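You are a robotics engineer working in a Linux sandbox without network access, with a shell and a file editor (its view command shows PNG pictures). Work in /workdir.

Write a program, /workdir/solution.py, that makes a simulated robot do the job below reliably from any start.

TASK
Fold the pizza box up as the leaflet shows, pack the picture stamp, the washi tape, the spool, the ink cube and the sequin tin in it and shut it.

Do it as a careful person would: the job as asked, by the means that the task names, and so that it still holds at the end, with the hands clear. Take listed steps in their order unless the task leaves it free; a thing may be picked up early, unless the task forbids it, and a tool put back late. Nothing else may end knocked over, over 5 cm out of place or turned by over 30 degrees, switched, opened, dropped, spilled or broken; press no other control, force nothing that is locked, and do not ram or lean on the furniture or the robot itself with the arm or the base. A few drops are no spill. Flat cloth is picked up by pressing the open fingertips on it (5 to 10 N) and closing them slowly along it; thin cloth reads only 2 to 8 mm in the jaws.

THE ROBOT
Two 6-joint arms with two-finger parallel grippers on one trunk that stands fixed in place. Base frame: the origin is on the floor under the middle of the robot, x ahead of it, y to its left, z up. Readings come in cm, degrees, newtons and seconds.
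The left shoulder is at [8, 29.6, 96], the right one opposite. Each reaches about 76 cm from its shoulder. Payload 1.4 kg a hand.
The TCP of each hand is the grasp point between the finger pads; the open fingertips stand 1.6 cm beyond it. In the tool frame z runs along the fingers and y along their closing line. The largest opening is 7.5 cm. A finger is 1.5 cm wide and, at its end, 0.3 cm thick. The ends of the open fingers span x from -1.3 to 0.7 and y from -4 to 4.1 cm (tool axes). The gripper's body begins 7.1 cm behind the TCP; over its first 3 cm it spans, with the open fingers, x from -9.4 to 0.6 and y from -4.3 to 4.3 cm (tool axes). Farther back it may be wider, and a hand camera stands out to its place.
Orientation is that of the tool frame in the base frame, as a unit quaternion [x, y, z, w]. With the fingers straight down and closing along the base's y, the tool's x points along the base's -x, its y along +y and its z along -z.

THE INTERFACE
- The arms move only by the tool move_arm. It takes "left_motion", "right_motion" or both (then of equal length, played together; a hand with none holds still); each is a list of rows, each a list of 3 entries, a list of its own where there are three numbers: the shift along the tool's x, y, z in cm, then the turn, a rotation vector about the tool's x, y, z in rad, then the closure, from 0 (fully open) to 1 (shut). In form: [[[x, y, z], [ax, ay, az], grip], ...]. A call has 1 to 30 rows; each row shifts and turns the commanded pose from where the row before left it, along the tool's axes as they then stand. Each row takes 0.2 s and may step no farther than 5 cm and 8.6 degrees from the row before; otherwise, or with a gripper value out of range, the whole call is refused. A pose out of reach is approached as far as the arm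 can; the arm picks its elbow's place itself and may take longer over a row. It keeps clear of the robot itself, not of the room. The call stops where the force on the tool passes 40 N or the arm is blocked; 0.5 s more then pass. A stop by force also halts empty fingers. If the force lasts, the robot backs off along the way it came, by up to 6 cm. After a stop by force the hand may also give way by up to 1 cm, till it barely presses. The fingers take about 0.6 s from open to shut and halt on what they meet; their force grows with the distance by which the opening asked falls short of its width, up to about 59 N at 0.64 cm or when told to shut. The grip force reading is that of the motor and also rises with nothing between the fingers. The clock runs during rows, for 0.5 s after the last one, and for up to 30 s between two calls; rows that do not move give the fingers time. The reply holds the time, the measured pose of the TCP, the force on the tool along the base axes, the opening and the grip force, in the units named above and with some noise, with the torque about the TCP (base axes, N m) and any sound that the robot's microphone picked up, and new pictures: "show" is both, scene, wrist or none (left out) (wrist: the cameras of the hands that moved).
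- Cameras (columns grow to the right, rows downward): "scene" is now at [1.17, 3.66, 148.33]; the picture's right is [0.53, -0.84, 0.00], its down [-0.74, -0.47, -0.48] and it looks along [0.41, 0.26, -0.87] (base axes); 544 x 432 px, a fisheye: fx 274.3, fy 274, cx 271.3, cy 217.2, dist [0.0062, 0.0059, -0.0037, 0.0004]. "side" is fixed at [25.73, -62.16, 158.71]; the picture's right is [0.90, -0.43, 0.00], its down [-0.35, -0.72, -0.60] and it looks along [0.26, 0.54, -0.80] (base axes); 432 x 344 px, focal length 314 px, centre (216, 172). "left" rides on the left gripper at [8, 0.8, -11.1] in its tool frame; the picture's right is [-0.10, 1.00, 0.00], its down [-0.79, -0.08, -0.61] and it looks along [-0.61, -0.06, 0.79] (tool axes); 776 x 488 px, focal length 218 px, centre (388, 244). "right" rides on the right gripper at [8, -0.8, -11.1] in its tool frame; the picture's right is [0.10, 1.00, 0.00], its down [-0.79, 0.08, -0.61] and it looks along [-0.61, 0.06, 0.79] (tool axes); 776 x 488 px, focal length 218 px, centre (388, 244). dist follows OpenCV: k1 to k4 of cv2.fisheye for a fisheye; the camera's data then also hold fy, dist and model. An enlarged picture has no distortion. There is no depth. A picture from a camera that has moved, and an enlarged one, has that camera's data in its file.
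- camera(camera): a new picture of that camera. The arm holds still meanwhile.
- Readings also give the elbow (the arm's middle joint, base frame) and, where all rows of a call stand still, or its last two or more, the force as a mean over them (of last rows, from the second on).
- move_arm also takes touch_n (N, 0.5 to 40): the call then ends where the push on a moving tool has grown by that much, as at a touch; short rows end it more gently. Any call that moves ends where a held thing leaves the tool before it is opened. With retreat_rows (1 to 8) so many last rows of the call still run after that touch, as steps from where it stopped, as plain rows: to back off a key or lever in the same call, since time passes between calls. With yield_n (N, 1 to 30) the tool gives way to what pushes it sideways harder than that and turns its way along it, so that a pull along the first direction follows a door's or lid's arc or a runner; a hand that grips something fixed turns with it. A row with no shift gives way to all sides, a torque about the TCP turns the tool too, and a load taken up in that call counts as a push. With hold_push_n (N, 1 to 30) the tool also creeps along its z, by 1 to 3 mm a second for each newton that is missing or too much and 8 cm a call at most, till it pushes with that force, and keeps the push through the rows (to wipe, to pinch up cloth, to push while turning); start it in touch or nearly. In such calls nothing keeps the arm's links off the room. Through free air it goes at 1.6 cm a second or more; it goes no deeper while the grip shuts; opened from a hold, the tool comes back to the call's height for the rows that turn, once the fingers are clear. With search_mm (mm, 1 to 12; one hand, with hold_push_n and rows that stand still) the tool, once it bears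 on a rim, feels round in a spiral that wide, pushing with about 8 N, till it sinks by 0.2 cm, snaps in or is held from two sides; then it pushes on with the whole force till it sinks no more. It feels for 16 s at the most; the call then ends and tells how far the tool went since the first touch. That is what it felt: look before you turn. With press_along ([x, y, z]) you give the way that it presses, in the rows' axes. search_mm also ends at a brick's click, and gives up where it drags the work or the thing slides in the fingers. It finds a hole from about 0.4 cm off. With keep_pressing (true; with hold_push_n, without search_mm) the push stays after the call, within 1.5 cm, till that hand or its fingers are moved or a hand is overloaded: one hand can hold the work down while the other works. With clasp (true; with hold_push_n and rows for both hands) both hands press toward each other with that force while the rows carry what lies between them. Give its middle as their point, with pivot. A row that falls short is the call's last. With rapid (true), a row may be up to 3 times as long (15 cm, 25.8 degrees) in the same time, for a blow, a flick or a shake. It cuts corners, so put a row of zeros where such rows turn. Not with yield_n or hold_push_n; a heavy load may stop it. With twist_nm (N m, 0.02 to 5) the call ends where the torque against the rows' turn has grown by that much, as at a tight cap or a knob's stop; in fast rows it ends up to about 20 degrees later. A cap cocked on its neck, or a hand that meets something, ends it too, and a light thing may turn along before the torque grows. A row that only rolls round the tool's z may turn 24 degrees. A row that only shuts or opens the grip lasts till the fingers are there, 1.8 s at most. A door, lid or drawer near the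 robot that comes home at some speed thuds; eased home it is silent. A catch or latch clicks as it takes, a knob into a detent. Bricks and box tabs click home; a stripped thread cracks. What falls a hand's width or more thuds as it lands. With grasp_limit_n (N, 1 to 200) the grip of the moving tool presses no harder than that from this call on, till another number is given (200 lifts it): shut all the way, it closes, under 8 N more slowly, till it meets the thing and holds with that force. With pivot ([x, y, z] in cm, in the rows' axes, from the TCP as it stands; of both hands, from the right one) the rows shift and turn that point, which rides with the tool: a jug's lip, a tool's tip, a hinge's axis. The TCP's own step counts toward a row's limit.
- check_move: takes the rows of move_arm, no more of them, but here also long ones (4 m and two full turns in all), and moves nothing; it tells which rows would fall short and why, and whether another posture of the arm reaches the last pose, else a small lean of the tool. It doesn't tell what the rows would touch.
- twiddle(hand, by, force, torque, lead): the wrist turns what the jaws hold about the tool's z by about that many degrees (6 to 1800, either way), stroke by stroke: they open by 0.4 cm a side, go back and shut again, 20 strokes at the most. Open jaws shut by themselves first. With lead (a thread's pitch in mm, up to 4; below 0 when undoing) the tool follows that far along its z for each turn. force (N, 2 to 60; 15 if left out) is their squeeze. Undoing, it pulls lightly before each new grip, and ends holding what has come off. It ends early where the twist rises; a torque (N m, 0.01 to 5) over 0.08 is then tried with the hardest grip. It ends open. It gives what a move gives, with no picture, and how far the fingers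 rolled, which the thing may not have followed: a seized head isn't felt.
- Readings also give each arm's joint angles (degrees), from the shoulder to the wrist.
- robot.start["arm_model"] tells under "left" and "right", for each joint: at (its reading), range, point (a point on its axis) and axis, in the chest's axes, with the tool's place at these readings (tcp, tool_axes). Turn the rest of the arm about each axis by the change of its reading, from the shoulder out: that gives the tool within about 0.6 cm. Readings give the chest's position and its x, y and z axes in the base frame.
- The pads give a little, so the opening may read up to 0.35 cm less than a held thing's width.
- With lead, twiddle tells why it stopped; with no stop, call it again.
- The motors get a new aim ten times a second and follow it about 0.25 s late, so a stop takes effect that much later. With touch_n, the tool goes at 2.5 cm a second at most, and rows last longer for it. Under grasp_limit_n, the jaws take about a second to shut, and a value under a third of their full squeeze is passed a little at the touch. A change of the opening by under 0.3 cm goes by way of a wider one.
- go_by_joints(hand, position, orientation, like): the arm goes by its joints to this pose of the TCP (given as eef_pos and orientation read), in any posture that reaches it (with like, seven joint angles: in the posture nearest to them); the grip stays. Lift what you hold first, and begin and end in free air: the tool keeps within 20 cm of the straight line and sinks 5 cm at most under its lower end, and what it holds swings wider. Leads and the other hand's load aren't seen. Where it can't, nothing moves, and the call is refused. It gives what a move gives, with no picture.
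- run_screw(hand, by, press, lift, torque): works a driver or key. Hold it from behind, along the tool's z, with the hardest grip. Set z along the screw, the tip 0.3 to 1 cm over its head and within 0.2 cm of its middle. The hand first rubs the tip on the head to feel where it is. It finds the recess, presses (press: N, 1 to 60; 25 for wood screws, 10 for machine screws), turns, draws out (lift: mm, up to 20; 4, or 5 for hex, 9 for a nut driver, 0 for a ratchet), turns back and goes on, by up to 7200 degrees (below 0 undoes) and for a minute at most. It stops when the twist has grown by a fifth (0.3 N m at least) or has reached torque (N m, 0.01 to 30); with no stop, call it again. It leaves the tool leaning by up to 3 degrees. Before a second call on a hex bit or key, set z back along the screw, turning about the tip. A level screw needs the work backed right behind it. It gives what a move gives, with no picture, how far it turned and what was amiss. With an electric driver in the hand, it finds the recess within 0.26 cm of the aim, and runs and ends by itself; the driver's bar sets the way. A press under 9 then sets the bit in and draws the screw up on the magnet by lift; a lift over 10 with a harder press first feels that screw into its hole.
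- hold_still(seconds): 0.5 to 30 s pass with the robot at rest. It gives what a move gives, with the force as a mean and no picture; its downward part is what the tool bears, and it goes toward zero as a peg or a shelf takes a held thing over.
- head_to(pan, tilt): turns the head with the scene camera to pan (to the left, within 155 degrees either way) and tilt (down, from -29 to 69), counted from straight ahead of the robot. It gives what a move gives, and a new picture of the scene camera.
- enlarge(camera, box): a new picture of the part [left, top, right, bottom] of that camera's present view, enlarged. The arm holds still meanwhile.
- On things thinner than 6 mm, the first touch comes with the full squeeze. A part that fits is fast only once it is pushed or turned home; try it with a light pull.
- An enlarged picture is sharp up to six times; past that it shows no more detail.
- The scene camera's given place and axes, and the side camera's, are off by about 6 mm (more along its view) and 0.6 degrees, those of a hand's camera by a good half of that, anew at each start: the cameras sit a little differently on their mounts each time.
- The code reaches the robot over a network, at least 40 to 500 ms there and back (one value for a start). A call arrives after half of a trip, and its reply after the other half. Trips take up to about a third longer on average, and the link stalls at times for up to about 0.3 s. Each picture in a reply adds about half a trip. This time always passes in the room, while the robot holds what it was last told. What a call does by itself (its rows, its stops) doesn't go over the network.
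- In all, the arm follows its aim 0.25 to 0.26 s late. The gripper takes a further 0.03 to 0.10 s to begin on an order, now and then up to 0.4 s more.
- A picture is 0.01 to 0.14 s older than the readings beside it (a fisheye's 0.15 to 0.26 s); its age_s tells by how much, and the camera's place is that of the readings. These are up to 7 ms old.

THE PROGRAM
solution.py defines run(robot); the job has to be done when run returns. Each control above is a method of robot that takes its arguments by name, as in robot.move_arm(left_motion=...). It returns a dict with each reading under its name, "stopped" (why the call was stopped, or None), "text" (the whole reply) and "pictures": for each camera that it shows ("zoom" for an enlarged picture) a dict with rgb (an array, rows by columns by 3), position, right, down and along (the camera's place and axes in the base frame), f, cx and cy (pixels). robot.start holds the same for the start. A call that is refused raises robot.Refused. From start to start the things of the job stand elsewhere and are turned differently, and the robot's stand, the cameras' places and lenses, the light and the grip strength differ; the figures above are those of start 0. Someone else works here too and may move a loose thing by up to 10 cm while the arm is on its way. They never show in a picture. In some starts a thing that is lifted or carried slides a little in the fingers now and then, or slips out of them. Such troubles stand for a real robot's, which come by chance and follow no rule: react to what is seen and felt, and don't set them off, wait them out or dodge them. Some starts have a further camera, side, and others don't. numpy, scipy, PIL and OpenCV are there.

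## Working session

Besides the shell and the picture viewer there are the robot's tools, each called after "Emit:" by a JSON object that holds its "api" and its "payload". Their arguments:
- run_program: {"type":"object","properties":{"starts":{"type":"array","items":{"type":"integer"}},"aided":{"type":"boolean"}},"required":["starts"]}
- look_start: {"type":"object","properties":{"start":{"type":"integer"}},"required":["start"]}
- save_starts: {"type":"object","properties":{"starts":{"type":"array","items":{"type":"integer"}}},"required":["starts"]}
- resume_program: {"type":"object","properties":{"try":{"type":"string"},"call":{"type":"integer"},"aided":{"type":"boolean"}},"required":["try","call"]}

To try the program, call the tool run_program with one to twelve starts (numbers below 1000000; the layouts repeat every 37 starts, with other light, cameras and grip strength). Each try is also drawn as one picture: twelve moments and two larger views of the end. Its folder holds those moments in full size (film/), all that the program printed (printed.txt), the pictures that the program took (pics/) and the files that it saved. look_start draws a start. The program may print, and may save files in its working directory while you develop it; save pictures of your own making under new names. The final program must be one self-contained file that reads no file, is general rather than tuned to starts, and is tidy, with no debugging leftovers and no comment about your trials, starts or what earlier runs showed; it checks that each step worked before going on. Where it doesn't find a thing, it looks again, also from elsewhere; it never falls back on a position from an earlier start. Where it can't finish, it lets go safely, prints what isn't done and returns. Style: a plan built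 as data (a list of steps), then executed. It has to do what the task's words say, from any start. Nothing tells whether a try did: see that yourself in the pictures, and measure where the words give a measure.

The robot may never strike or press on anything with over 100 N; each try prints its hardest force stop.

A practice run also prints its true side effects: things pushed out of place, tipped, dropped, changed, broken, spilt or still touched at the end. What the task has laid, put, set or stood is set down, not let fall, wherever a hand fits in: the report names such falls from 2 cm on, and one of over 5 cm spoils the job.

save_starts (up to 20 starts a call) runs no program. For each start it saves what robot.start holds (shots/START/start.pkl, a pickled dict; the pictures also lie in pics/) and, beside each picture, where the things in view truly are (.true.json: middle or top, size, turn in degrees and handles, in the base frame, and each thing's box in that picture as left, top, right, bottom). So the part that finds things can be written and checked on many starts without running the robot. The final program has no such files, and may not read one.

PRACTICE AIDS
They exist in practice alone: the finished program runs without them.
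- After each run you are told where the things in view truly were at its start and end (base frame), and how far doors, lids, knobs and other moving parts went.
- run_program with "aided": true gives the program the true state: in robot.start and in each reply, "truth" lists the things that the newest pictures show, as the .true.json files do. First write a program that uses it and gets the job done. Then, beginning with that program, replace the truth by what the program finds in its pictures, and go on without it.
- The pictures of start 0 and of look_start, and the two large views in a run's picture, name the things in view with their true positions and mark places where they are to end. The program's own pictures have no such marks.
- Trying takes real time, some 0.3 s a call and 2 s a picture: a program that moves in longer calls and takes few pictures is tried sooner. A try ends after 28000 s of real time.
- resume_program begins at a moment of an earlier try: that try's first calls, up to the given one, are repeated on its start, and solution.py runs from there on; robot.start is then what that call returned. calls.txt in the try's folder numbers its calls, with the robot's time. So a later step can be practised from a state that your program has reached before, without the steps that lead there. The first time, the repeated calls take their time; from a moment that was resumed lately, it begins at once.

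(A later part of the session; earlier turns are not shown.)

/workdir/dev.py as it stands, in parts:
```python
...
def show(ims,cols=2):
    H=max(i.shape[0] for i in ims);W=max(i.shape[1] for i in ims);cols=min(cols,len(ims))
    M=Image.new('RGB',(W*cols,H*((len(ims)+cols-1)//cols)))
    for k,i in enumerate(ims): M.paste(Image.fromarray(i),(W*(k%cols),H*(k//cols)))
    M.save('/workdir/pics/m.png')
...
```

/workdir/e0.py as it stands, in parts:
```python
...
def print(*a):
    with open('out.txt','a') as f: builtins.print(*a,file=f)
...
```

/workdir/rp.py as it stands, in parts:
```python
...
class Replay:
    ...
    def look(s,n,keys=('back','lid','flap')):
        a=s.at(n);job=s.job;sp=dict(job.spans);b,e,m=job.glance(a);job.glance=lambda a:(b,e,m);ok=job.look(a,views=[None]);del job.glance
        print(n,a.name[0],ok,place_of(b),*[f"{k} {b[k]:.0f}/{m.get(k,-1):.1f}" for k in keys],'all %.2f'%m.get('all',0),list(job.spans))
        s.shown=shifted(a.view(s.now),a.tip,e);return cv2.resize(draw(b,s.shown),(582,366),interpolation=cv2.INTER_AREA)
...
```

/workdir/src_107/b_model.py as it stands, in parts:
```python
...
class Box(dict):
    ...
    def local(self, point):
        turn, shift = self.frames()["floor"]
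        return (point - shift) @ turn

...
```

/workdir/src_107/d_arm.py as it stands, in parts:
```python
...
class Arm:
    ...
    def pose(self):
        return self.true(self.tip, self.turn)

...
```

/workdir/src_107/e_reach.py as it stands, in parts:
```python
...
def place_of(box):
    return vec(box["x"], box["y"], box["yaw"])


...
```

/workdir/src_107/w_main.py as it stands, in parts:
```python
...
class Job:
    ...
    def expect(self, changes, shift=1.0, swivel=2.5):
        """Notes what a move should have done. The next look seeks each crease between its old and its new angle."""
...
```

View /workdir/runs/107_start307/film.png

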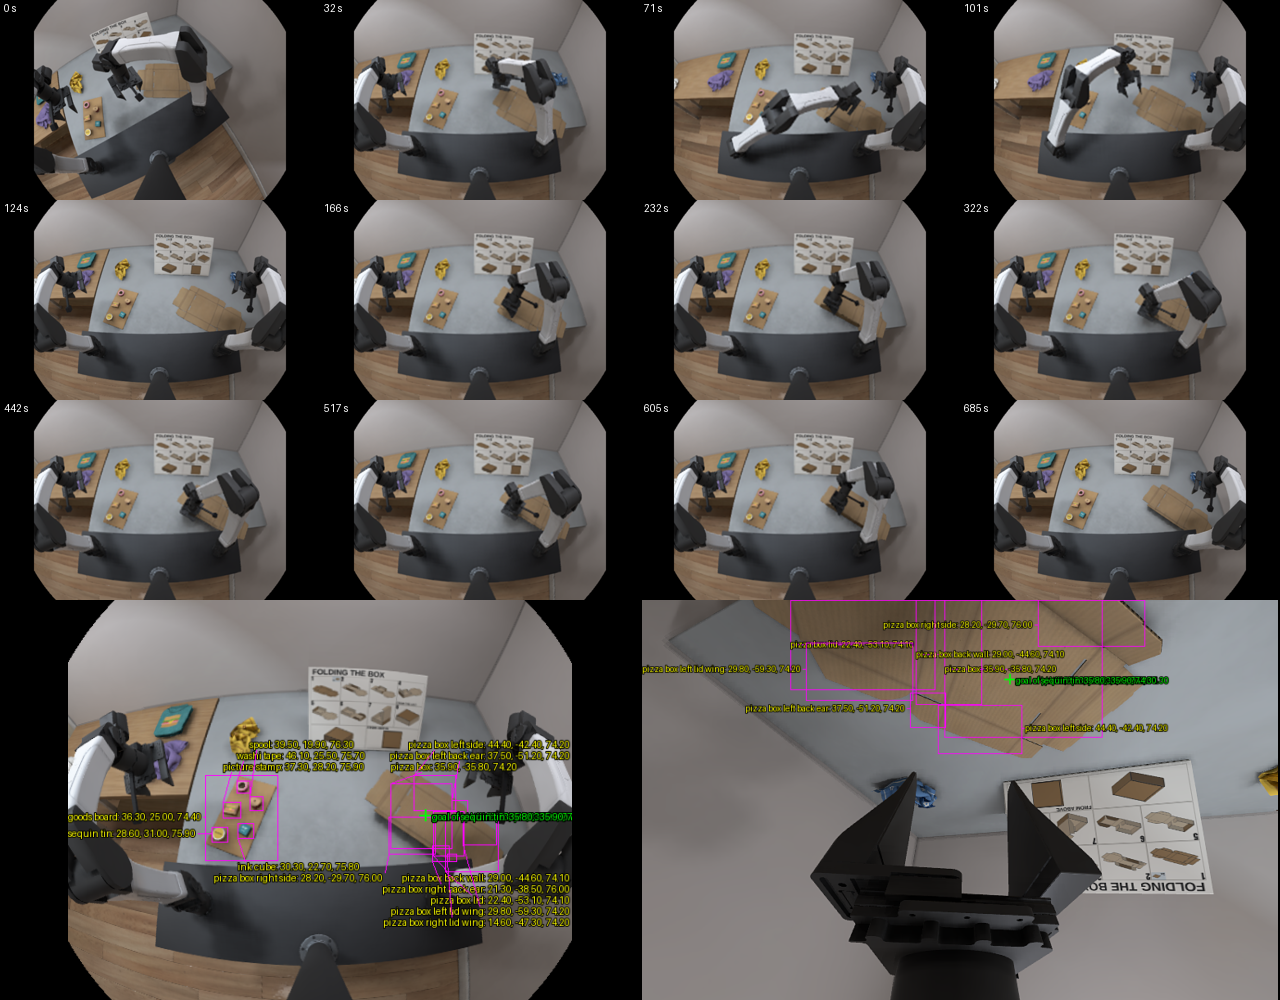

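Emit:
{"api": "save_starts", "payload": {"starts": [307,310]}}

```text
shots/307: start.pkl, pics/000_scene.true.json, pics/000_right.true.json, pics/000_left.true.json, pics/000_side.true.json
shots/310: start.pkl, pics/000_scene.true.json, pics/000_right.true.json, pics/000_left.true.json, pics/000_side.true.json
```

```bash
cd /workdir && cat rp.py t48.py; ls runs/107_start307 runs/107_start307/pics | tail -8; sed -n 60,130p runs/107_start307/calls.txt | cut -c1-110
```

```text
# replay of a clean run's pictures:  R=Replay('103_start201')
from dev import *
import dev,sys,os
np.set_printoptions(precision=1,suppress=True,linewidth=200)
class Replay:
    class Refused(Exception): pass
    def __init__(s,run):
        s.run=run;s.start=pickle.load(open(f'shots/{run.split("start")[1]}/start.pkl','rb'))
        s.F=[f for f in sorted(glob.glob(f'runs/{run}/pics/*.png'),key=lambda f:int(os.path.basename(f).split('_')[0])) if '/000_' not in f]
        s.job=job=Job(s);s.cam={}
        for a in job.body.arms:
            p=s.start['pictures'][a.name];s.cam[a.name]=(a.turn.T@(p['position']-a.tip),a.turn.T@np.c_[p['right'],p['down'],p['along']])
        c=f'runs/{run}/cal.pkl'
        if not os.path.exists(c):
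            k=next(i for i,f in enumerate(s.F) if 'scene' not in f);job.box,job.room=find_layout(s.pic(s.F[k-1]));rough=place_of(job.box);S=[];zs=[]
            for f in s.F[k:]:
                if 'scene' in f: break
                if 'zoom' in f: zs.append(s.pic(f));continue
                a=s.at(f);job.drift=(2,2,4) if zs else (.7,.7,1.5)
                if zs: a.mount=find_mount(a,zs);zs=[]
                if job.look(a,views=[None]):
                    S.append((a,a.pose(),a.error_at(*a.pose()),place_of(job.box)));print(f[-13:],a.joints,a.error,end='\n' if '-v' in sys.argv else '\r');job.box=placed(job.box,calibrate(job.body.arms,S,rough))
            pickle.dump((dict(job.box),vars(job.room),[(a.mount,a.offsets) for a in job.body.arms]),open(c,'wb'));print()
        b,r,m=pickle.load(open(c,'rb'));job.box=Box(b);job.room=Room(0,0,0);vars(job.room).update(r);job.doubt=(.2,.2,.2,.7,.7,.35)
        for a,(a.mount,a.offsets) in zip(job.body.arms,m): pass
    def file(s,n): return next(f for f in s.F if int(os.path.basename(f).split('_')[0])==n)
    def pic(s,f):
        d=json.load(open(f[:-3]+'json'));d={k:np.array(v) if isinstance(v,list) else v for k,v in d.items()};d['rgb']=np.array(Image.open(f).convert('RGB'));return d
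    def at(s,f):
        f=s.file(f) if isinstance(f,int) else f
        a=getattr(s.job.body,f.split('_')[-1][:-4]);s.now=p=s.pic(f);o,R=s.cam[a.name]
        a.turn=Rotation.from_matrix(np.c_[p['right'],p['down'],p['along']]@R.T).as_matrix();a.tip=p['position']-a.turn@o
        a.joints=a.solve(a.tip,a.turn)[0]+a.offsets;return a
    def camera(s,camera): return {'pictures':{camera:s.now}}
    def look(s,n,keys=('back','lid','flap')):
        a=s.at(n);job=s.job;sp=dict(job.spans);b,e,m=job.glance(a);job.glance=lambda a:(b,e,m);ok=job.look(a,views=[None]);del job.glance
        print(n,a.name[0],ok,place_of(b),*[f"{k} {b[k]:.0f}/{m.get(k,-1):.1f}" for k in keys],'all %.2f'%m.get('all',0),list(job.spans))
        s.shown=shifted(a.view(s.now),a.tip,e);return cv2.resize(draw(b,s.shown),(582,366),interpolation=cv2.INTER_AREA)
FOLDED={k:90. for k in CREASES};FOLDED.update(back=0,lid=0,flap=52)
from rp import *
import time
R=Replay('103_start201');j=R.job
K=('back','lid','flap','right back ear','left back ear','right side','left side')
j.box=placed(j.box.but(FOLDED),(42,-10,200));j.drift=(5,5,15);I=[]
E={k:90 for k in K[3:]}
for n in 726,729,732: j.expect(E,.2,.5);R.look(n)
j.expect({'back':16,'lid':0});R.look(740);R.look(745)
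j.box=placed(j.box,(46,-12,183));j.expect(E,1.5,4);R.look(752);R.look(755)
def L(n): t=time.process_time();I.append(R.look(n));print('    %.1fs'%(time.process_time()-t))
def C(n,s,**k): j.expect({'back':88,'lid':s-88,**k});L(n)
def end(stop):
    if stop: j.expect({"back": 20, "lid": 0}, 3, 6)
    j.expect({"back": 55, "lid": 55, "flap": 65});j.expect({"back": 88, "lid": 90, "flap": 90})
C(761,143);end(1);L(764);L(767);L(770);C(776,143);end(1);L(779);L(783)
499_right.json
499_right.png
518_right.json
518_right.png
532_right.json
532_right.png
547_right.json
547_right.png
60 125.8 s head_to
61 126.0 s enlarge
62 131.3 s move_arm
63 131.5 s camera
64 132.6 s move_arm
65 133.7 s move_arm
66 135.2 s move_arm
67 136.1 s move_arm
68 136.9 s move_arm
69 137.8 s move_arm
70 139.0 s move_arm
71 139.9 s move_arm
72 140.8 s move_arm
73 142.2 s move_arm
74 143.3 s move_arm
75 144.9 s move_arm
76 146.9 s move_arm
77 148.8 s move_arm
78 150.3 s move_arm
79 152.3 s move_arm
80 154.4 s move_arm
81 155.7 s move_arm
82 155.8 s camera
83 157.2 s move_arm
84 158.7 s move_arm
85 160.5 s move_arm
86 162.2 s move_arm
87 163.9 s move_arm
88 165.9 s move_arm
89 167.9 s move_arm
90 171.6 s hold_still
91 173.6 s move_arm
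92 174.9 s move_arm
93 175.1 s camera
94 176.5 s move_arm
95 178.0 s move_arm
96 179.9 s move_arm
97 181.6 s move_arm
98 183.2 s move_arm
99 185.7 s move_arm
100 188.0 s move_arm
101 191.6 s hold_still
102 193.7 s move_arm
103 195.0 s move_arm
104 195.2 s camera
105 196.4 s move_arm
106 197.8 s move_arm
107 199.7 s move_arm
108 201.4 s move_arm
109 203.8 s move_arm
110 206.2 s move_arm
111 207.8 s move_arm
112 211.5 s hold_still
113 213.6 s move_arm
114 214.8 s move_arm
115 215.0 s camera
116 216.2 s move_arm
117 217.4 s move_arm
118 218.9 s move_arm
119 219.8 s move_arm
120 221.0 s move_arm
121 222.5 s move_arm
122 223.4 s move_arm
123 225.1 s move_arm
124 226.5 s move_arm
125 228.1 s move_arm
126 230.3 s move_arm
127 232.0 s move_arm
128 234.1 s move_arm
129 235.4 s move_arm
130 235.6 s camera
```

```bash
cd /workdir && sed -n 1,175p src/f_fold.py
```

```text
# The tasks of folding.

PAUSE = 5  # rows in a second


def springs_back(angle):
    """Where a crease comes to rest after it was held at this angle."""
    return max(0.0, 0.6 * (angle - 10))


class Task:
    """Tells the ways to do it, makes one attempt, and tells whether it is done."""

    attempts = 4

    def prepare(self, job):
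        """Finds what the task has to know besides the box."""

    def next_ways(self, box):
        """Ways of which one should be within reach too before this task is begun."""

    def approach(self, job, arm, way, rest):
        job.steady(job.other(arm), rest)
        job.go(arm, job.in_room(way.poses[0]))
        job.look(arm)
        if rest and not job.resting:
            job.steady(job.other(arm), rest)
            job.go(arm, job.in_room(way.poses[0]))

    def check(self, job, arm, way):
        ways = self.ways(placed(job.box, (0, 0, 0)))
        pose = job.in_room(next((again for again in ways if again.key == way.key), way).poses[0])
        if arm.margin(pose) > -12:
            job.go(arm, pose)
            job.look(arm)
        else:
            job.look(arm, views=(0, 45, -45))


class Fold(Task):
    """Bends a panel up until it rests at least at the given angle.

    The inner finger holds the card down beside the crease while the outer one lifts the panel's edge,
    a little more in each attempt, and at last lays it over so that it springs back upright.
    """

    attempts = 30
    PRESS = 23
    TIGHT = (0.24, 0.32, 0.4, 0.28, 0.36)  # one after the other while the edge slips off

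    def __init__(self, name, depth, least, over, stations=(-4, -2, 0, 2, 4), held=9):
        self.name, self.depth, self.least, self.over, self.stations = name, depth, least, over, stations
        self.held, self.lifted_from = held, None
        self.bites = self.slips = self.ease = self.extra = 0

    def angle(self, box):
        return box[self.name]

    def done(self, job):
        return self.angle(job.box) >= self.least and self.name not in job.spans

    def check(self, job, arm, way):
        super().check(job, arm, way)
        if self.name in job.spans:
            job.look(arm, views=(0, 45, -45))

    def edge(self, box):
        """How far out and up the panel's edge lies."""
        return self.depth * cos(self.angle(box)), self.depth * sin(self.angle(box))

    def hover(self, box, pinch):
        x, z = self.edge(box)
        return pinch.outer(x + 0.7, max(z + 2, 4))

    def ways(self, box):
        def poses(pinch):
            first = [pinch.outer(self.depth + 0.6, -0.6, -8)] if self.angle(box) < 12 else []
            middle = [pinch.inner(-2, 0, 7), pinch.inner(-3.5, 0, 36, 6)] if self.angle(box) < 48 else []
            last = [] if self.over is None else [pinch.inner(-4.5, 0, 7), pinch.inner(-6, 0, 31, 3)]
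            return [self.hover(box, pinch), *first, *middle, *last]
        return pinch_ways(box, self.name, self.stations, poses, (self.name,))

    def attempt(self, job, arm, key):
        self.body, self.arm, self.pinch = job.body, arm, Pinch(job.box, self.name, *key)
        angle = self.angle(job.box)
        self.body.move(arm, self.hover(job.box, self.pinch))
        flat = angle < 5 or self.lifted_from is not None and angle < min(12, self.lifted_from + 2)
        self.slips += self.lifted_from is not None and angle < self.lifted_from + 4
        self.lifted_from, self.extra = None if flat else angle, 0
        try:
            roll, reached = self.bite() if flat else self.lift(*self.edge(job.box))
            self.release(roll)
            job.expect(self.outcome(max(angle, springs_back(reached))))
            self.ease = max(0, self.ease - 1)
        except Stopped:
            self.ease = min(6, self.ease + 3)
            self.body.back_off(arm, WIDEST, 1)
            job.expect(self.outcome(angle + 5))

    def outcome(self, angle):
        return {self.name: angle}

    def move(self, *poses, **options):
        if not self.body.move(self.arm, *poses, **options):
            raise Stopped

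    def press(self, inset, roll, width, force=PRESS, squeeze_to=None, draw=0.0):
        """The pose that presses the inner finger on the card, inset from the crease.

        A share of the force draws inward, as far as the arm reaches, or that finger would slide to the crease.
        """
        tip, turn, _ = self.pinch.inner(-inset, 0, roll, width)
        force *= 1 + (self.extra - self.ease) / self.PRESS
        poses = [self.arm.pressing((tip, turn, squeeze_to or width), -force * (Z + share * self.pinch.out),
                                   self.pinch.crease - self.pinch.out * inset) for share in np.linspace(draw, 0, 6)]
        return next((pose for pose in poses if self.arm.margin(pose) > -6), poses[-1])

    def release(self, roll):
        """Eases off where the inner finger has come to be, so that it does not drag the box."""
        arm = self.arm
        inset = arm.width / 2 * cos(roll) - self.pinch.place(arm.pose()[0])[0] - 0.5
        easing = np.linspace((roll, min(WIDEST, arm.width + 0.5), 11), (roll / 2, WIDEST, 3), 4)
        self.move(*(self.press(inset, *stage) for stage in easing), self.pinch.inner(-inset, 1))

    def trim(self, force):
        """Corrects the push by what is felt."""
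        self.extra = np.clip(self.extra + 0.65 * (force - self.ease - self.arm.force[2]), -9, 16)

    def roll(self, rolls, inset, height, force, tight):
        """Rolls the hand in stages about the inner fingertip. The jaws follow the edge, a little too tight for it."""
        def span(roll):
            return inset * cos(roll) + self.depth * cos(self.steepness(inset, height, roll))

        arm = self.arm
        for before, after in zip(rolls, rolls[1:]):
            self.trim(force)
            width, asked = arm.width + span(after) - span(before), arm.command[2]
            change = width - tight - asked
            asked += 0 if -0.12 < change < 0.32 else -0.32 if abs(change) < 0.32 else change
            self.move(self.press(inset + 0.4, after, width, force, asked, np.interp(after, (0, 15), (0.1, 0.33))),
                      swing=1.1 if self.slips else 1.6, pace=0.4, grasp_limit_n=max(9, 50 * tight - before / 2))

    def steepness(self, inset, height, roll):
        """The angle between the panel and the jaws' line, with its edge this high on the outer finger."""
        return np.degrees(np.arcsin(min(1, (height + inset * sin(roll)) / self.depth)))

    def bite(self):
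        """Feels for the table beside the flat panel, butts the outer finger against the edge, squeezes and rolls.

        If the finger keeps missing the edge, it bears harder on the table.
        """
        arm, pinch, move, depth = self.arm, self.pinch, self.move, self.depth

        def finger():
            return pinch.place(arm.pose()[0])[0] + WIDEST / 2 * cos(8)

        move(pinch.outer(depth + 0.6, 1, -8))
        free, aim = arm.force[2], depth - 1.1
        for low in np.arange(0.1, -1.2, -0.2):
            move(pinch.outer(depth + 0.6, low, -8), pace=0.3)
            if arm.force[2] > free + 3:
                break
        low -= 0.3 * (self.bites // 3 % 3)
        self.bites += 1
        move(pinch.outer(aim, low, -8), pace=0.7)
        for _ in range(2):
            if finger() > depth - 0.15:
                aim -= finger() - depth + 0.5
                move(pinch.outer(aim, low, -8))
        inset = WIDEST - 0.1 - finger()
        move(self.press(inset, -4, WIDEST, 16), swing=2)
        self.trim(16)
        move(self.press(inset, -3, WIDEST, 27), pace=0.2)
        move(*[self.press(inset, -3, WIDEST, 27, 5.9, 0.1)] * PAUSE, grasp_limit_n=18)
        if arm.width < 6.1:
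```

```bash
cd /workdir && sed -n 175,250p src/f_fold.py; cat > t68.py <<'E'
from rp import *
R=Replay('107_start307');j=R.job;I=[]
print(j.room.near,j.room.far,[a.offsets for a in j.body.arms],place_of(j.box))
N=[int(os.path.basename(f).split('_')[0]) for f in R.F];k=max(i for i,f in enumerate(R.F) if 'zoom' in f)
for n in N[k+1:]:
    j.expect({'right side':j.box['right side']+5});I.append(R.look(n,('right side',)));a=j.body.right;print('      ',a.joints.round(),a.error,j.box.local(a.pose()[0]))
show([I[i] for i in (1,4,8,14,22,-1)],3)
E
python3 t68.py; grep -E "^ ?[0-9]+ .*camera" runs/107_start307/calls.txt | awk '{printf "%s@%s ",$1,$2}'
```

```text
        if arm.width < 6.1:
            return 0, 0
        self.roll((-3, 4, 10, 16, 22), inset - (WIDEST - arm.width) / 2 - 0.3, 0.1, 26, 0.4)
        return 22, 32

    def lift(self, x, z):
        """Takes the raised edge at (x, z) on the outer finger and rolls it up, or over once it will slide."""
        arm, pinch, move = self.arm, self.pinch, self.move
        inset = min(self.depth + 0.5, WIDEST - 0.55 - x)
        move(pinch.inner(-inset, 1), pinch.inner(-inset, 0.3), self.press(inset, 0, WIDEST, 14))
        self.trim(14)
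        if self.steepness(inset, z, 0) > 48:
            move(self.press(inset, 0, WIDEST), self.press(inset, 12, WIDEST), swing=3, grasp_limit_n=14)
            self.trim(self.PRESS)
            return self.lay_over(inset, 20)
        tight = self.TIGHT[self.slips % len(self.TIGHT)]
        force = self.PRESS + 18 * (tight - self.TIGHT[0])
        move(self.press(inset, 0, WIDEST, force), *[self.press(inset, 0, 6.8, force, 6.4, 0.1)] * PAUSE,
             grasp_limit_n=min(18, 50 * tight))
        rolls = [roll for roll in (0, 7, 15, 23, 30) if roll + self.steepness(inset, z, roll) < (self.over or 180) + 5]
        self.roll(rolls, inset + arm.width - 6.7, z, force, tight)
        self.body.wait(3)
        if rolls[-1] < 30 or self.steepness(inset, z, 30) > 52:
            return self.lay_over(inset, 22)
        return 30, 30 + self.steepness(inset, z, 20)

    def lay_over(self, inset, roll):
        """Closes the jaws so that the outer finger lays the panel over, and holds it there while the crease sets."""
        def laying(roll, width):
            return self.press(inset + 0.3, roll, width + 0.4, squeeze_to=width, draw=0.4)

        arm, move = self.arm, self.move
        opening = min(arm.command[2], 6.9)
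        move(self.press(inset, roll, arm.width, squeeze_to=opening, draw=0.3), swing=5)
        reached = min(self.over, 111 + np.degrees(np.arcsin(min(1, inset * cos(24) / self.depth))))
        radius = min(2.6, 0.55 * inset)
        width = max(1.3, inset + radius * cos(reached) - 0.3)
        last = min(24, np.degrees(np.arctan2(radius * sin(reached), width)))
        count = int(max(0, opening - width) / 0.5) + 2
        closing = np.linspace((roll, opening), (24, min(width, opening)), count)[1:]
        for part in np.array_split(closing, min(3, count - 1)):
            self.trim(self.PRESS)
            move(*[laying(r, w) for r, w in part], swing=3, grasp_limit_n=14)
        self.trim(self.PRESS)
        move(*[laying(last, min(width, opening))] * self.held * PAUSE, swing=3)
        if reached == self.over:
            self.held, self.over = min(20, 2 * self.held + 2), self.over + 3
        return last, reached


ON_LID = [(x, y) for x in (-4, 0, 4) for y in (18, 27)]
ON_FRONT = [(x, -15.8) for x in (-4, 0, 4)]
ON_CORNERS = [(x, -18) for x in (-5.8, 5.8)]


class PressSide(Task):
    """Presses a raised side far over by its edge, so that it springs back to upright and no farther."""

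    attempts = 4

    def __init__(self, name):
        self.name, self.force = name, 20

    def done(self, job):
        return job.box[self.name] >= 86

    @staticmethod
    def on_arc(pinch, angle, radius=4.2):
        return pinch.outer(radius * cos(angle) + CARD / 2, radius * sin(angle), pinch.roll, 3.5)

    def ways(self, box):
        def poses(pinch):
            return [pinch.outer(3, 8, pinch.roll), *(self.on_arc(pinch, angle) for angle in (55, 150, 175))]
        ways = pinch_ways(box, self.name, (-3, 0, 3), poses, (self.name,), rolls=(0, 18))
        swept = [{self.name: angle} for angle in range(60, 170, 20)]
        return steadied(ways, presses(box, ON_LID + ON_FRONT, changes=swept))
012_right.png [ -6.7  15.4 111.1  53.4  90.   17.1] [ 0.1  0.1  0.1  0.1 -0.6  0.9]015_right.png [ 10.7  48.9  63.7  67.5  90.1 -54.2] [ 0.2 -0.3 -0.1  0.3  0.1  0.4]018_right.png [-13.2  42.   86.7  46.5  61.2  44. ] [-0.   0.   0.1  0.1  0.5  0.1]021_right.png [ 27.2  42.   86.7  46.4 119.8 -38.1] [ 0.  -0.1 -0.2 -0.4  0.   0.3]024_right.png [ -0.9  12.7 140.9 -15.1  85.1  56.9] [-0.1  0.1  0.  -0.5  0.2 -0.1]027_right.png [ 2.2 49.4 46.4 84.1 90.3 58.5] [ 0.   0.  -0.  -0.4  0.3 -0.1]030_right.png [  3.4   7.  123.   57.6 119.3 -12.1] [ 0.  -0.  -0.1  0.5 -1.  -0.1]032_right.png [-13.4  42.1  86.5  46.1  61.   43.7] [-0.  -0.   0.2  0.2  0.2  0.1]036_right.png [ 27.2  42.2  86.4  46.2 120.  -38.1] [-0.  -0.  -0.1 -0.4 -0.3  0.2]/045_left.png [ 68.3  59.1  52.2  29.   91.  -18.7] [ 0.   0.2 -1.4  3.1 -1.   0.7]/048_left.png [66.8 57.1 59.2 19.4 87.6 -0.8] [-0.1 -0.1 -0.1  0.6 -0.3 -0. ]/050_left.png [49.9 38.6 96.9  0.  83.6 55.5] [ 0.  -0.1  0.3 -0.1  0.2  0.1]/053_left.png [37.9 51.9 52.1 68.1 57.1 39.1] [ 0.1 -0.1  0.4  0.  -0.2  0.3]/056_left.png [ 59.7  38.6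  98.1  -1.3  90.1 -57.3] [ 0.  -0.   0.1 -0.2 -0.4 -0. ]/058_left.png [ 59.7  38.6  98.1  -1.3  90.1 -57.3] [0.1 0.  0.1 0.  0.  0. ]/061_left.png [38.1 52.4 51.5 68.1 57.4 38.5] [-0.  -0.1  0.4  0.2 -0.3  0.2]/064_left.png [ 59.8  38.8  97.7  -1.   90.  -57.1] [ 0.1  0.  -0.  -0.3  0.  -0.1]/066_left.png [51.6 62.4 49.2 23.3 87.  -1.6] [-0.1 -0.   0.1 -0.1 -0.1 -0. ]
19.5 54.5 [array([0.3, 0.7, 0.2, 1.6, 3.4, 1.2]), array([ 0.8, -0.6,  0.9, -0.6, -0.3, -2.6])] [ 35. -29. 149.]
80 r True [ 34.9 -29.  149.1] right side 1/0.9 all 0.92 []
       [ 28.  17. 129.  34.  90. -28.] [ 0.  -0.   0.1 -0.1 -0.3  0. ] [10.2 -4.1  4.5]
102 r True [ 35.2 -29.3 148.4] right side 12/1.0 all 0.93 []
       [ 28.  18. 130.  33.  90. -28.] [-0.   0.   0.1 -0.1 -0.2  0. ] [10.7 -4.   4.3]
116 r True [ 35.3 -29.6 148.1] right side 13/1.0 all 0.94 []
       [ 26.  18. 129.  34.  90. -29.] [-0.   0.   0.1 -0.  -0.4  0. ] [10.1 -4.1  4.4]
128 r True [ 35.5 -29.8 147.9] right side 17/1.0 all 0.93 []
       [ 26.  18. 128.  34.  90. -29.] [-0.   0.   0.1  0.  -0.3  0. ] [10.1 -4.   4.4]
141 r True [ 35.6 -29.8 148.5] right side 5/1.0 all 0.89 []
       [ 25.  18. 127.  35.  90. -29.] [-0.   0.   0.2 -0.2 -0.2 -0. ] [ 9.9 -4.2  4.8]
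158 r True [ 35.6 -29.8 148.3] right side -12/1.0 all 0.88 []
       [ 25.  19. 128.  33.  90. -30.] [-0.   0.   0.1 -0.2 -0.4 -0. ] [10.1 -3.9  4.3]
170 r True [ 35.4 -29.6 148.4] right side -13/1.0 all 0.88 []
       [ 26.  19. 129.  33.  90. -29.] [ 0.  -0.   0.2 -0.3 -0.3  0. ] [ 9.9 -3.8  4.2]
185 r True [ 35.7 -30.3 147.1] right side -21/1.0 all 0.89 []
       [ 26.  19. 129.  33.  90. -29.] [-0.   0.   0.1 -0.3 -0.4  0. ] [10.9 -4.   4.1]
199 r True [ 35.4 -29.9 147.4] right side -11/1.0 all 0.87 []
       [ 24.  19. 128.  33.  90. -30.] [ 0.   0.   0.1 -0.3 -0.4  0. ] [ 9.6 -3.9  4. ]
218 r True [ 35.4 -30.4 147.1] right side -18/1.0 all 0.89 []
       [ 25.  19. 129.  33.  89. -29.] [ 0.   0.   0.1 -0.2 -0.3  0. ] [10.6 -4.2  4.1]
233 r True [ 35.4 -30.6 146.9] right side -19/1.0 all 0.89 []
       [ 25.  18. 129.  33.  90. -29.] [ 0.   0.   0.1 -0.3 -0.4  0. ] [10.4 -4.2  4.2]
248 r True [ 35.8 -31.1 146.5] right side -20/1.0 all 0.91 []
       [ 24.  19. 129.  33.  90. -30.] [-0.   0.   0.1 -0.3 -0.3  0. ] [10.8 -4.2  4. ]
263 r True [ 35.8 -31.4 146.5] right side -17/1.0 all 0.89 []
       [ 23.  19. 128.  33.  90. -31.] [-0.   0.   0.1 -0.2 -0.5  0. ] [10.4 -4.3  4.2]
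274 r True [ 35.6 -31.2 146.6] right side -15/1.0 all 0.87 []
       [ 22.  18. 129.  33.  90. -31.] [ 0.   0.   0.1 -0.2 -0.4  0. ] [10.  -3.8  4.2]
293 r True [ 35.2 -31.1 146.9] right side -17/1.0 all 0.88 []
       [ 23.  19. 129.  33.  90. -30.] [ 0.   0.   0.1 -0.  -0.4  0. ] [ 9.8 -4.2  4.1]
308 r True [ 34.7 -30.5 147.5] right side -16/0.9 all 0.85 []
       [ 24.  18. 130.  33.  90. -30.] [ 0.  -0.   0.2 -0.2 -0.4 -0. ] [ 9.5 -3.8  4.2]
323 r True [ 35.1 -31.3 146.4] right side -27/0.8 all 0.81 []
       [ 25.  17. 131.  32.  90. -29.] [ 0.   0.   0.1 -0.3 -0.4  0. ] [11.2 -4.1  4.1]
337 r True [ 35.5 -31.9 145.5] right side -24/0.9 all 0.87 []
       [ 22.  18. 130.  33.  90. -31.] [-0.   0.   0.1 -0.3 -0.3  0. ] [10.8 -3.8  4. ]
356 r True [ 35.6 -32.2 145.3] right side -22/1.0 all 0.89 []
       [ 21.  18. 129.  33.  89. -31.] [-0.   0.   0.1 -0.2 -0.4  0. ] [10.4 -4.3  4.2]
375 r True [ 35.6 -32.6 145. ] right side -24/1.0 all 0.88 []
       [ 21.  18. 129.  33.  90. -31.] [-0.   0.   0.1 -0.1 -0.3  0. ] [10.4 -4.2  4.1]
390 r True [ 35.9 -33.1 144.7] right side -22/1.0 all 0.89 []
       [ 20.  19. 129.  33.  90. -32.] [-0.   0.   0.1 -0.1 -0.4  0. ] [10.5 -4.3  4.1]
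403 r True [ 36.  -33.5 144.4] right side -24/1.0 all 0.89 []
       [ 19.  18. 129.  33.  90. -32.] [-0.   0.   0.2 -0.2 -0.5  0. ] [10.7 -4.1  4.2]
422 r True [ 35.5 -33.1 145.1] right side -17/1.0 all 0.87 []
       [ 18.  19. 129.  33.  90. -33.] [ 0.   0.   0.1 -0.  -0.5  0. ] [ 9.6 -4.2  4.1]
436 r True [ 35.1 -32.9 145.3] right side -18/1.0 all 0.87 []
       [ 19.  18. 130.  33.  90. -32.] [ 0.  -0.   0.1 -0.1 -0.5  0. ] [ 9.7 -4.   4.2]
451 r True [ 35.1 -33.  145. ] right side -22/1.0 all 0.89 []
       [ 20.  17. 131.  33.  90. -32.] [ 0.   0.   0.1 -0.3 -0.4  0. ] [10.4 -4.   4.2]
466 r True [ 35.4 -33.7 144.5] right side -24/1.0 all 0.90 []
       [ 19.  17. 131.  33.  90. -32.] [-0.   0.   0.1 -0.3 -0.4  0. ] [10.8 -4.3  4.1]
485 r True [ 35.4 -34.  144.2] right side -23/1.0 all 0.89 []
       [ 18.  17. 131.  33.  90. -33.] [-0.   0.   0.1 -0.1 -0.4  0. ] [10.5 -4.2  4.1]
499 r True [ 35.6 -34.3 143.8] right side -24/1.0 all 0.88 []
       [ 18.  17. 131.  33.  91. -33.] [-0.   0.   0.2 -0.3 -0.3  0. ] [10.5 -4.   4.2]
518 r True [ 35.5 -34.6 143.9] right side -21/1.0 all 0.89 []
       [ 17.  18. 130.  33.  90. -34.] [-0.   0.   0.1 -0.2 -0.4  0. ] [10.3 -4.3  4.1]
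532 r True [ 35.7 -35.  143.2] right side -24/1.0 all 0.90 []
       [ 16.  17. 131.  33.  90. -34.] [-0.   0.   0.2 -0.2 -0.5  0. ] [10.6 -4.   4.2]
547 r True [ 35.9 -35.5 142.7] right side -23/1.0 all 0.88 []
       [ 15.  18. 130.  33.  90. -35.] [-0.   0.   0.1 -0.1 -0.3  0. ] [10.6 -4.2  4. ]
10@16.1 12@21.2 14@27.2 16@32.6 18@39.0 20@44.5 22@50.0 24@54.9 26@60.4 34@75.6 36@77.7 38@82.0 40@85.6 42@92.3 44@94.1 46@100.7 48@107.4 50@111.7 63@131.5 82@155.8 93@175.1 104@195.2 115@215.0 130@235.6 141@248.7 155@265.2 168@280.0 186@304.1 200@320.0 214@335.1 228@351.1 238@363.5 256@387.4 270@403.3 284@419.5 298@435.4 316@458.8 334@482.9 348@498.3 361@513.5 379@537.6 392@553.2 407@570.5 421@585.8 439@608.9 453@624.7 471@648.8 485@664.8 499@680.8 
```

View /workdir/pics/m.png

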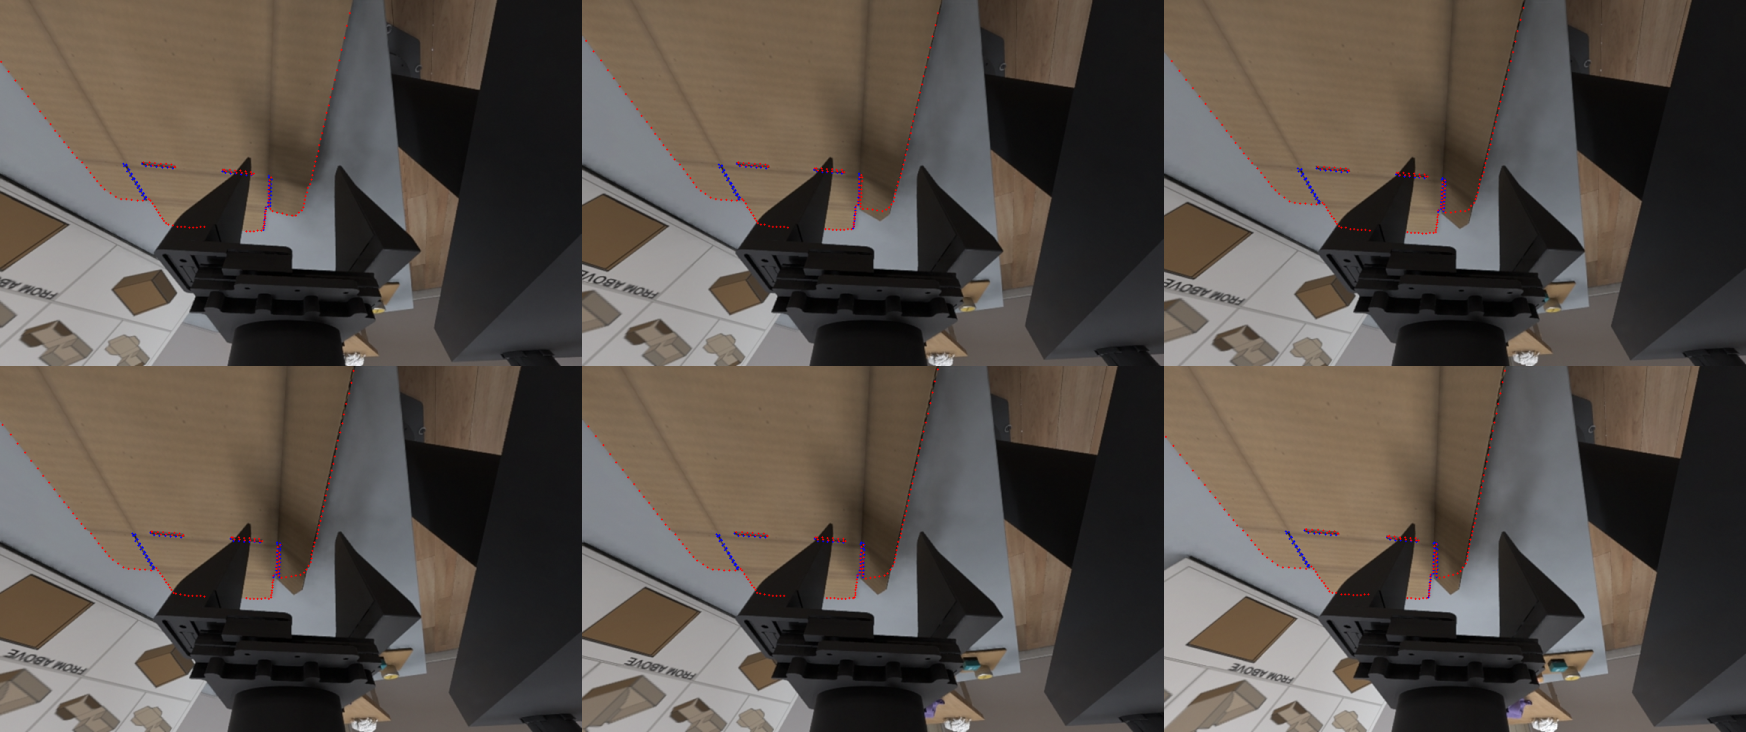

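```bash
cd /workdir && cat src/c_fit.py; grep -n "UTMOST" src/*.py
```

```text
# Fitting the box's edges to pictures.

UTMOST = {"back": 89, "lid": 95}  # where the sides stop them


class Sight:
    """A picture made ready for fitting: where it shows card, where the dark robot, and where any edge."""

    def __init__(self, pic, box, room=None):
        self.pic = pic
        self.logs = np.log(cv2.GaussianBlur(pic["rgb"].astype(np.float32), (0, 0), 0.7) + 10)
        warmth, light = self.logs[..., 0] - self.logs[..., 2], self.logs[..., 1]
        on_card = (self.outline(box, pic) > 0) & (warmth > 0.3)
        card, lit = (np.median(warmth[on_card]), np.percentile(light[on_card], 80)) if on_card.any() else (0.55, 5)
        self.brown = np.clip((warmth - card + 0.27) / 0.12, -1, 1)
        dark = ((self.brown < 0) & (light < lit - 0.65)).astype(np.uint8)
        self.free = 1 - cv2.dilate(cv2.erode(dark, np.ones((7, 7))), np.ones((13, 13))).astype(np.float32)
        self.gain = self.brown * self.free
        if room:
            rows, columns = np.indices(warmth.shape)[..., None]
            rays = ray(pic, columns, rows)
            points = pic["position"] + rays * (TABLE - pic["position"][2]) / np.minimum(rays[..., 2:], -1e-3)
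            self.gain[~room.bare(points) & (self.gain > 0)] = 0

    @staticmethod
    def outline(box, camera):
        """The pixels that the box covers."""
        mask = np.zeros(camera["rgb"].shape[:2], np.uint8)
        points = box.carry(np.vstack([MARK_AT + Z * CARD / 2, MARK_AT - Z * CARD / 2]), np.tile(MARK_PANEL, 2))
        uv = (project(camera, points) * 4).round().astype(np.int32)
        ahead = np.where((points - camera["position"]) @ camera["along"] > 1, np.tile(MARK_PANEL, 2), -1)
        for panel in set(ahead) - {-1}:
            cv2.fillConvexPoly(mask, cv2.convexHull(uv[ahead == panel]), 1, shift=2)
        return mask

    def marks(self, box, camera):
        """The edge marks in view: flat place, panel, normal in the picture, weight, and whether card lies beyond."""
        eye, middle = camera["position"], box.carry(MARK_AT, MARK_PANEL)
        face, cut = (((box.carry(MARK_AT + way, MARK_PANEL) - middle) * (eye - middle)).sum(1) for way in (Z, MARK_OUT))
        bend = np.array([0.0] + [box[name] for name in CREASES])[np.maximum(MARK_PANEL, MARK_BEYOND)]
        border, rim = np.sign(face)[:, None] * CARD / 2, MARK_BEYOND < 0
        mitre = np.where(rim, 0, np.tan(np.radians(bend.clip(-90, 90) / 2)))[:, None] * MARK_OUT
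        near, far = rim | (abs(bend) > 25), rim & (cut > 0)
        flat = np.vstack([(MARK_AT + border * (Z - mitre))[near], (MARK_AT - border * Z)[far]])
        out, panel = (np.concatenate([column[near], column[far]]) for column in (MARK_OUT, MARK_PANEL))
        points = box.carry(flat, panel)
        uv, ahead, inward = (project(camera, box.carry(flat + way, panel))
                             for way in (0, 0.1 * np.cross(Z, out), -0.1 * out))
        normal = unit((ahead - uv)[:, ::-1] * (1, -1))
        normal *= np.sign(((uv - inward) * normal).sum(1))[:, None]
        others = np.arange(len(NAMES)) != panel[:, None]
        hidden = ((box.crossings(eye, points, 0.05) < -0.3) & others).any(1)
        beside = points + 0.2 * (normal[:, :1] * camera["right"] + normal[:, 1:] * camera["down"])
        on_card = (~np.isnan(box.crossings(eye, beside, 0.1)) & others).any(1)
        on_card[:near.sum()] |= far[near]
        keep = ~hidden & ((points - eye) @ camera["along"] > 2) & (sample(self.free, uv[None])[0] > 0.99)
        crowd = np.exp(-((uv[keep, None] - uv[keep]) ** 2).sum(-1) / 60).sum(1)
        return flat[keep], panel[keep], normal[keep], 1 / crowd, on_card[keep]

    def profiles(self, uv, normal, on_card, reach):
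        """For each mark and each step along its normal, how much the picture looks like its edge (0 to 1)."""
        steps = np.arange(-reach - 3, reach + 4.0)[:, None]
        lines = [uv[:, None] + steps * normal[:, None] + k * normal[:, None, ::-1] * (1, -1) for k in (-3, -1, 1, 3)]
        logs = np.array([sample(self.logs, line) for line in lines])
        brown, free = (np.mean([sample(image, line) for line in lines], 0) for image in (self.brown, self.free))
        contrast = abs(logs[:, :, 4:-2] - logs[:, :, 2:-4]).max(-1).mean(0)
        edge = contrast ** 3 / (contrast ** 3 + 0.11 ** 3) * (0.75 + 0.25 * np.minimum(1, 2 * contrast))
        before, after = (brown[:, :-6] + brown[:, 1:-5]) / 2, (brown[:, 5:-1] + brown[:, 6:]) / 2
        suits = np.where(on_card[:, None], 0.45 + 0.3 * np.maximum(before, after), 0.5 + 0.3 * before - 0.2 * after)
        return edge * suits * (free[:, 3:-3] > 0.99)

    def evidence(self, box, camera):
        """How well the picture bears the box out: card and edges where it has them count for it, else against."""
        flat, panel, normal, weight, on_card = self.marks(box, camera)
        if len(flat) < 12:
            return -50.0, {}
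        found = self.profiles(project(camera, box.carry(flat, panel)), normal, on_card, 2).max(1)
        match = {NAMES[i]: np.average(found[panel == i] > 0.3, weights=weight[panel == i]) for i in set(panel)}
        match["all"] = np.average(found > 0.3, weights=weight)
        return 2.5 * weight @ (found - 0.33) + self.gain[self.outline(box, camera) > 0].sum() / 120, match


class Fit:
    """The box and the camera's error that explain a picture best, starting from what was known with its doubts."""

    def __init__(self, sight, box, about, error, doubt, loose):
        self.sight, self.base, self.about, self.names = sight, box, about, list(loose)
        self.known = np.r_[error, [box[name] for name in loose]]
        self.doubt = np.maximum(np.r_[doubt, list(loose.values())], 1e-3)
        self.utmost = np.r_[np.full(6, np.inf), [UTMOST.get(name, np.inf) for name in loose]]
        self.values = self.known.copy()
        self.chance = np.random.default_rng(0)

    def state(self, values):
        return self.base.but(dict(zip(self.names, values[6:]))), shifted(self.sight.pic, self.about, values[:6])

    def surprise(self, values):
        unlikely = np.minimum(5 * np.log1p(((values - self.known) / self.doubt) ** 2 / 9), 45 / self.doubt)
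        return (unlikely + 0.5 * (values - self.utmost).clip(0) ** 2).sum(-1)

    def worth(self, values):
        return self.sight.evidence(*self.state(values))[0] - self.surprise(values)

    def settle(self, values, spread, without=(), silhouette=False):
        """Lets many guesses, spread around the values, slide onto the nearest edges, and returns the best."""
        marks = self.sight.marks(*self.state(values))
        skipped = np.isin(marks[1], hanging_on(without)) | marks[4] & silhouette
        flat, panel, normal, weight, on_card = (column[~skipped] for column in marks)
        if len(flat) < 12:
            return values

        def pixels(guess):
            box, camera = self.state(guess)
            return project(camera, box.carry(flat, panel))

        uv, reach = pixels(values), 60 if spread > 0.5 else 16
        slope = np.array([((pixels(values + 0.01 * e) - uv) * normal).sum(1) / 0.01 for e in np.eye(len(values))])
        profiles = self.sight.profiles(uv, normal, on_card, reach).astype(np.float32)
        peaks = profiles * (profiles >= cv2.dilate(profiles, np.ones((1, 3))))
        steps, rows = np.arange(-reach, reach + 1), np.arange(len(uv))
        pairs = (slope[:, None] * slope).reshape(-1, len(uv))
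        guesses = values + spread * self.doubt * self.chance.normal(size=(1500 if spread > 0.5 else 30, len(values)))
        guesses[0] = values
        for width, count in ((6, 80), (4, 40), (2.5, 12), (1.7, 1)):
            scores = peaks[:, None] * np.exp(-0.5 * ((steps[:, None] - steps) / width) ** 2, dtype=np.float32)
            nearest = scores.argmax(2)
            for move in range(4):
                offsets = (guesses - values) @ slope
                peak = nearest[rows, (offsets + reach + 0.5).clip(0, 2 * reach).astype(int)]
                gaps = steps[peak] - offsets
                pull = weight * peaks[rows, peak] * np.exp(-0.5 * (gaps / width) ** 2)
                if move == 0:
                    best = np.argsort(self.surprise(guesses) - 2.5 * pull.sum(1))[:count]
                    guesses, gaps, pull = guesses[best], gaps[best], pull[best]
                pull *= 2.5 / width ** 2
                matrix = (pull @ pairs.T).reshape(-1, len(values), len(values)) + np.diag(self.doubt ** -2)
                drift = (pull * gaps) @ slope.T - (guesses - self.known) / self.doubt ** 2
                beyond = (guesses - self.utmost).clip(0)[..., None]
                guesses += np.linalg.solve(matrix + (beyond > 0) * np.eye(len(values)), drift[..., None] - beyond)[..., 0]
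        return guesses[0]

    def scan(self, values, name, low, high):
        """The values with that angle of one crease which is worth most. The inner wall bends along with the top."""
        way = np.r_[np.zeros(6), [key == name or (name, key) == ("top", "inner") for key in self.names]]
        angles = np.arange(low, high, {"back": 1.2, "lid": 1.5, "front": 2.5, "top": 2.0}.get(name, 3.5))
        return max([values, *(np.where(way, angle, values) for angle in angles)], key=self.worth)

    def roam(self, shift, swivel):
        """Seeks a box that may have moved far, and goes on from the likeliest place."""
        def covered(guess):
            return self.sight.gain[self.sight.outline(*self.state(guess)) > 0].sum()

        spread = np.r_[np.zeros(6), [{"x": shift, "y": shift, "yaw": swivel}.get(key, 0) for key in self.names]]
        guesses = [self.known] * 6
        for narrow in (1.0, 0.5, 0.25):
            more = np.repeat(guesses, 25, 0)
            guesses = sorted([*guesses, *(more + narrow * spread * self.chance.normal(size=more.shape))], key=covered)[-6:]
        settled = []
        for self.known in guesses:
            settled.append(self.settle(self.settle(self.known, 1.0), 1.0))
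        self.values = max(settled, key=lambda guess: self.sight.evidence(*self.state(guess))[0])
        self.known = np.where(spread, self.values, self.known)

    def solve(self, spans, formerly):
        """Finds the place first, then each crease that may lie anywhere in a span, then all together.

        Creases that hang on each other start from their former angles if those suit better.
        While the match is poor it starts again from the box's silhouette alone.
        """
        found = []
        for without, silhouette in ((spans, False), (spans, True), ((), True)):
            values = self.settle(self.values, 1.0, without, silhouette)
            values = max((np.r_[values[:6], list(map(angles.get, self.names, values[6:]))] for angles in ({}, *formerly)),
                         key=self.worth)
            for name in CREASES * (1 + any(PANELS[name][0] in spans for name in spans)):
                if name in spans:
                    values = self.scan(values, name, *spans[name])
            found.append(self.settle(self.settle(values, 0.3, (), silhouette), 0.1))
            self.values = max(found, key=self.worth)
            box, camera = self.state(self.values)
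            match = self.sight.evidence(box, camera)[1]
            if match.get("all", 0) > 0.88:
                break
        return box, self.values[:6], match


src/c_fit.py:3:UTMOST = {"back": 89, "lid": 95}  # where the sides stop them
src/c_fit.py:90:        self.utmost = np.r_[np.full(6, np.inf), [UTMOST.get(name, np.inf) for name in loose]]
```

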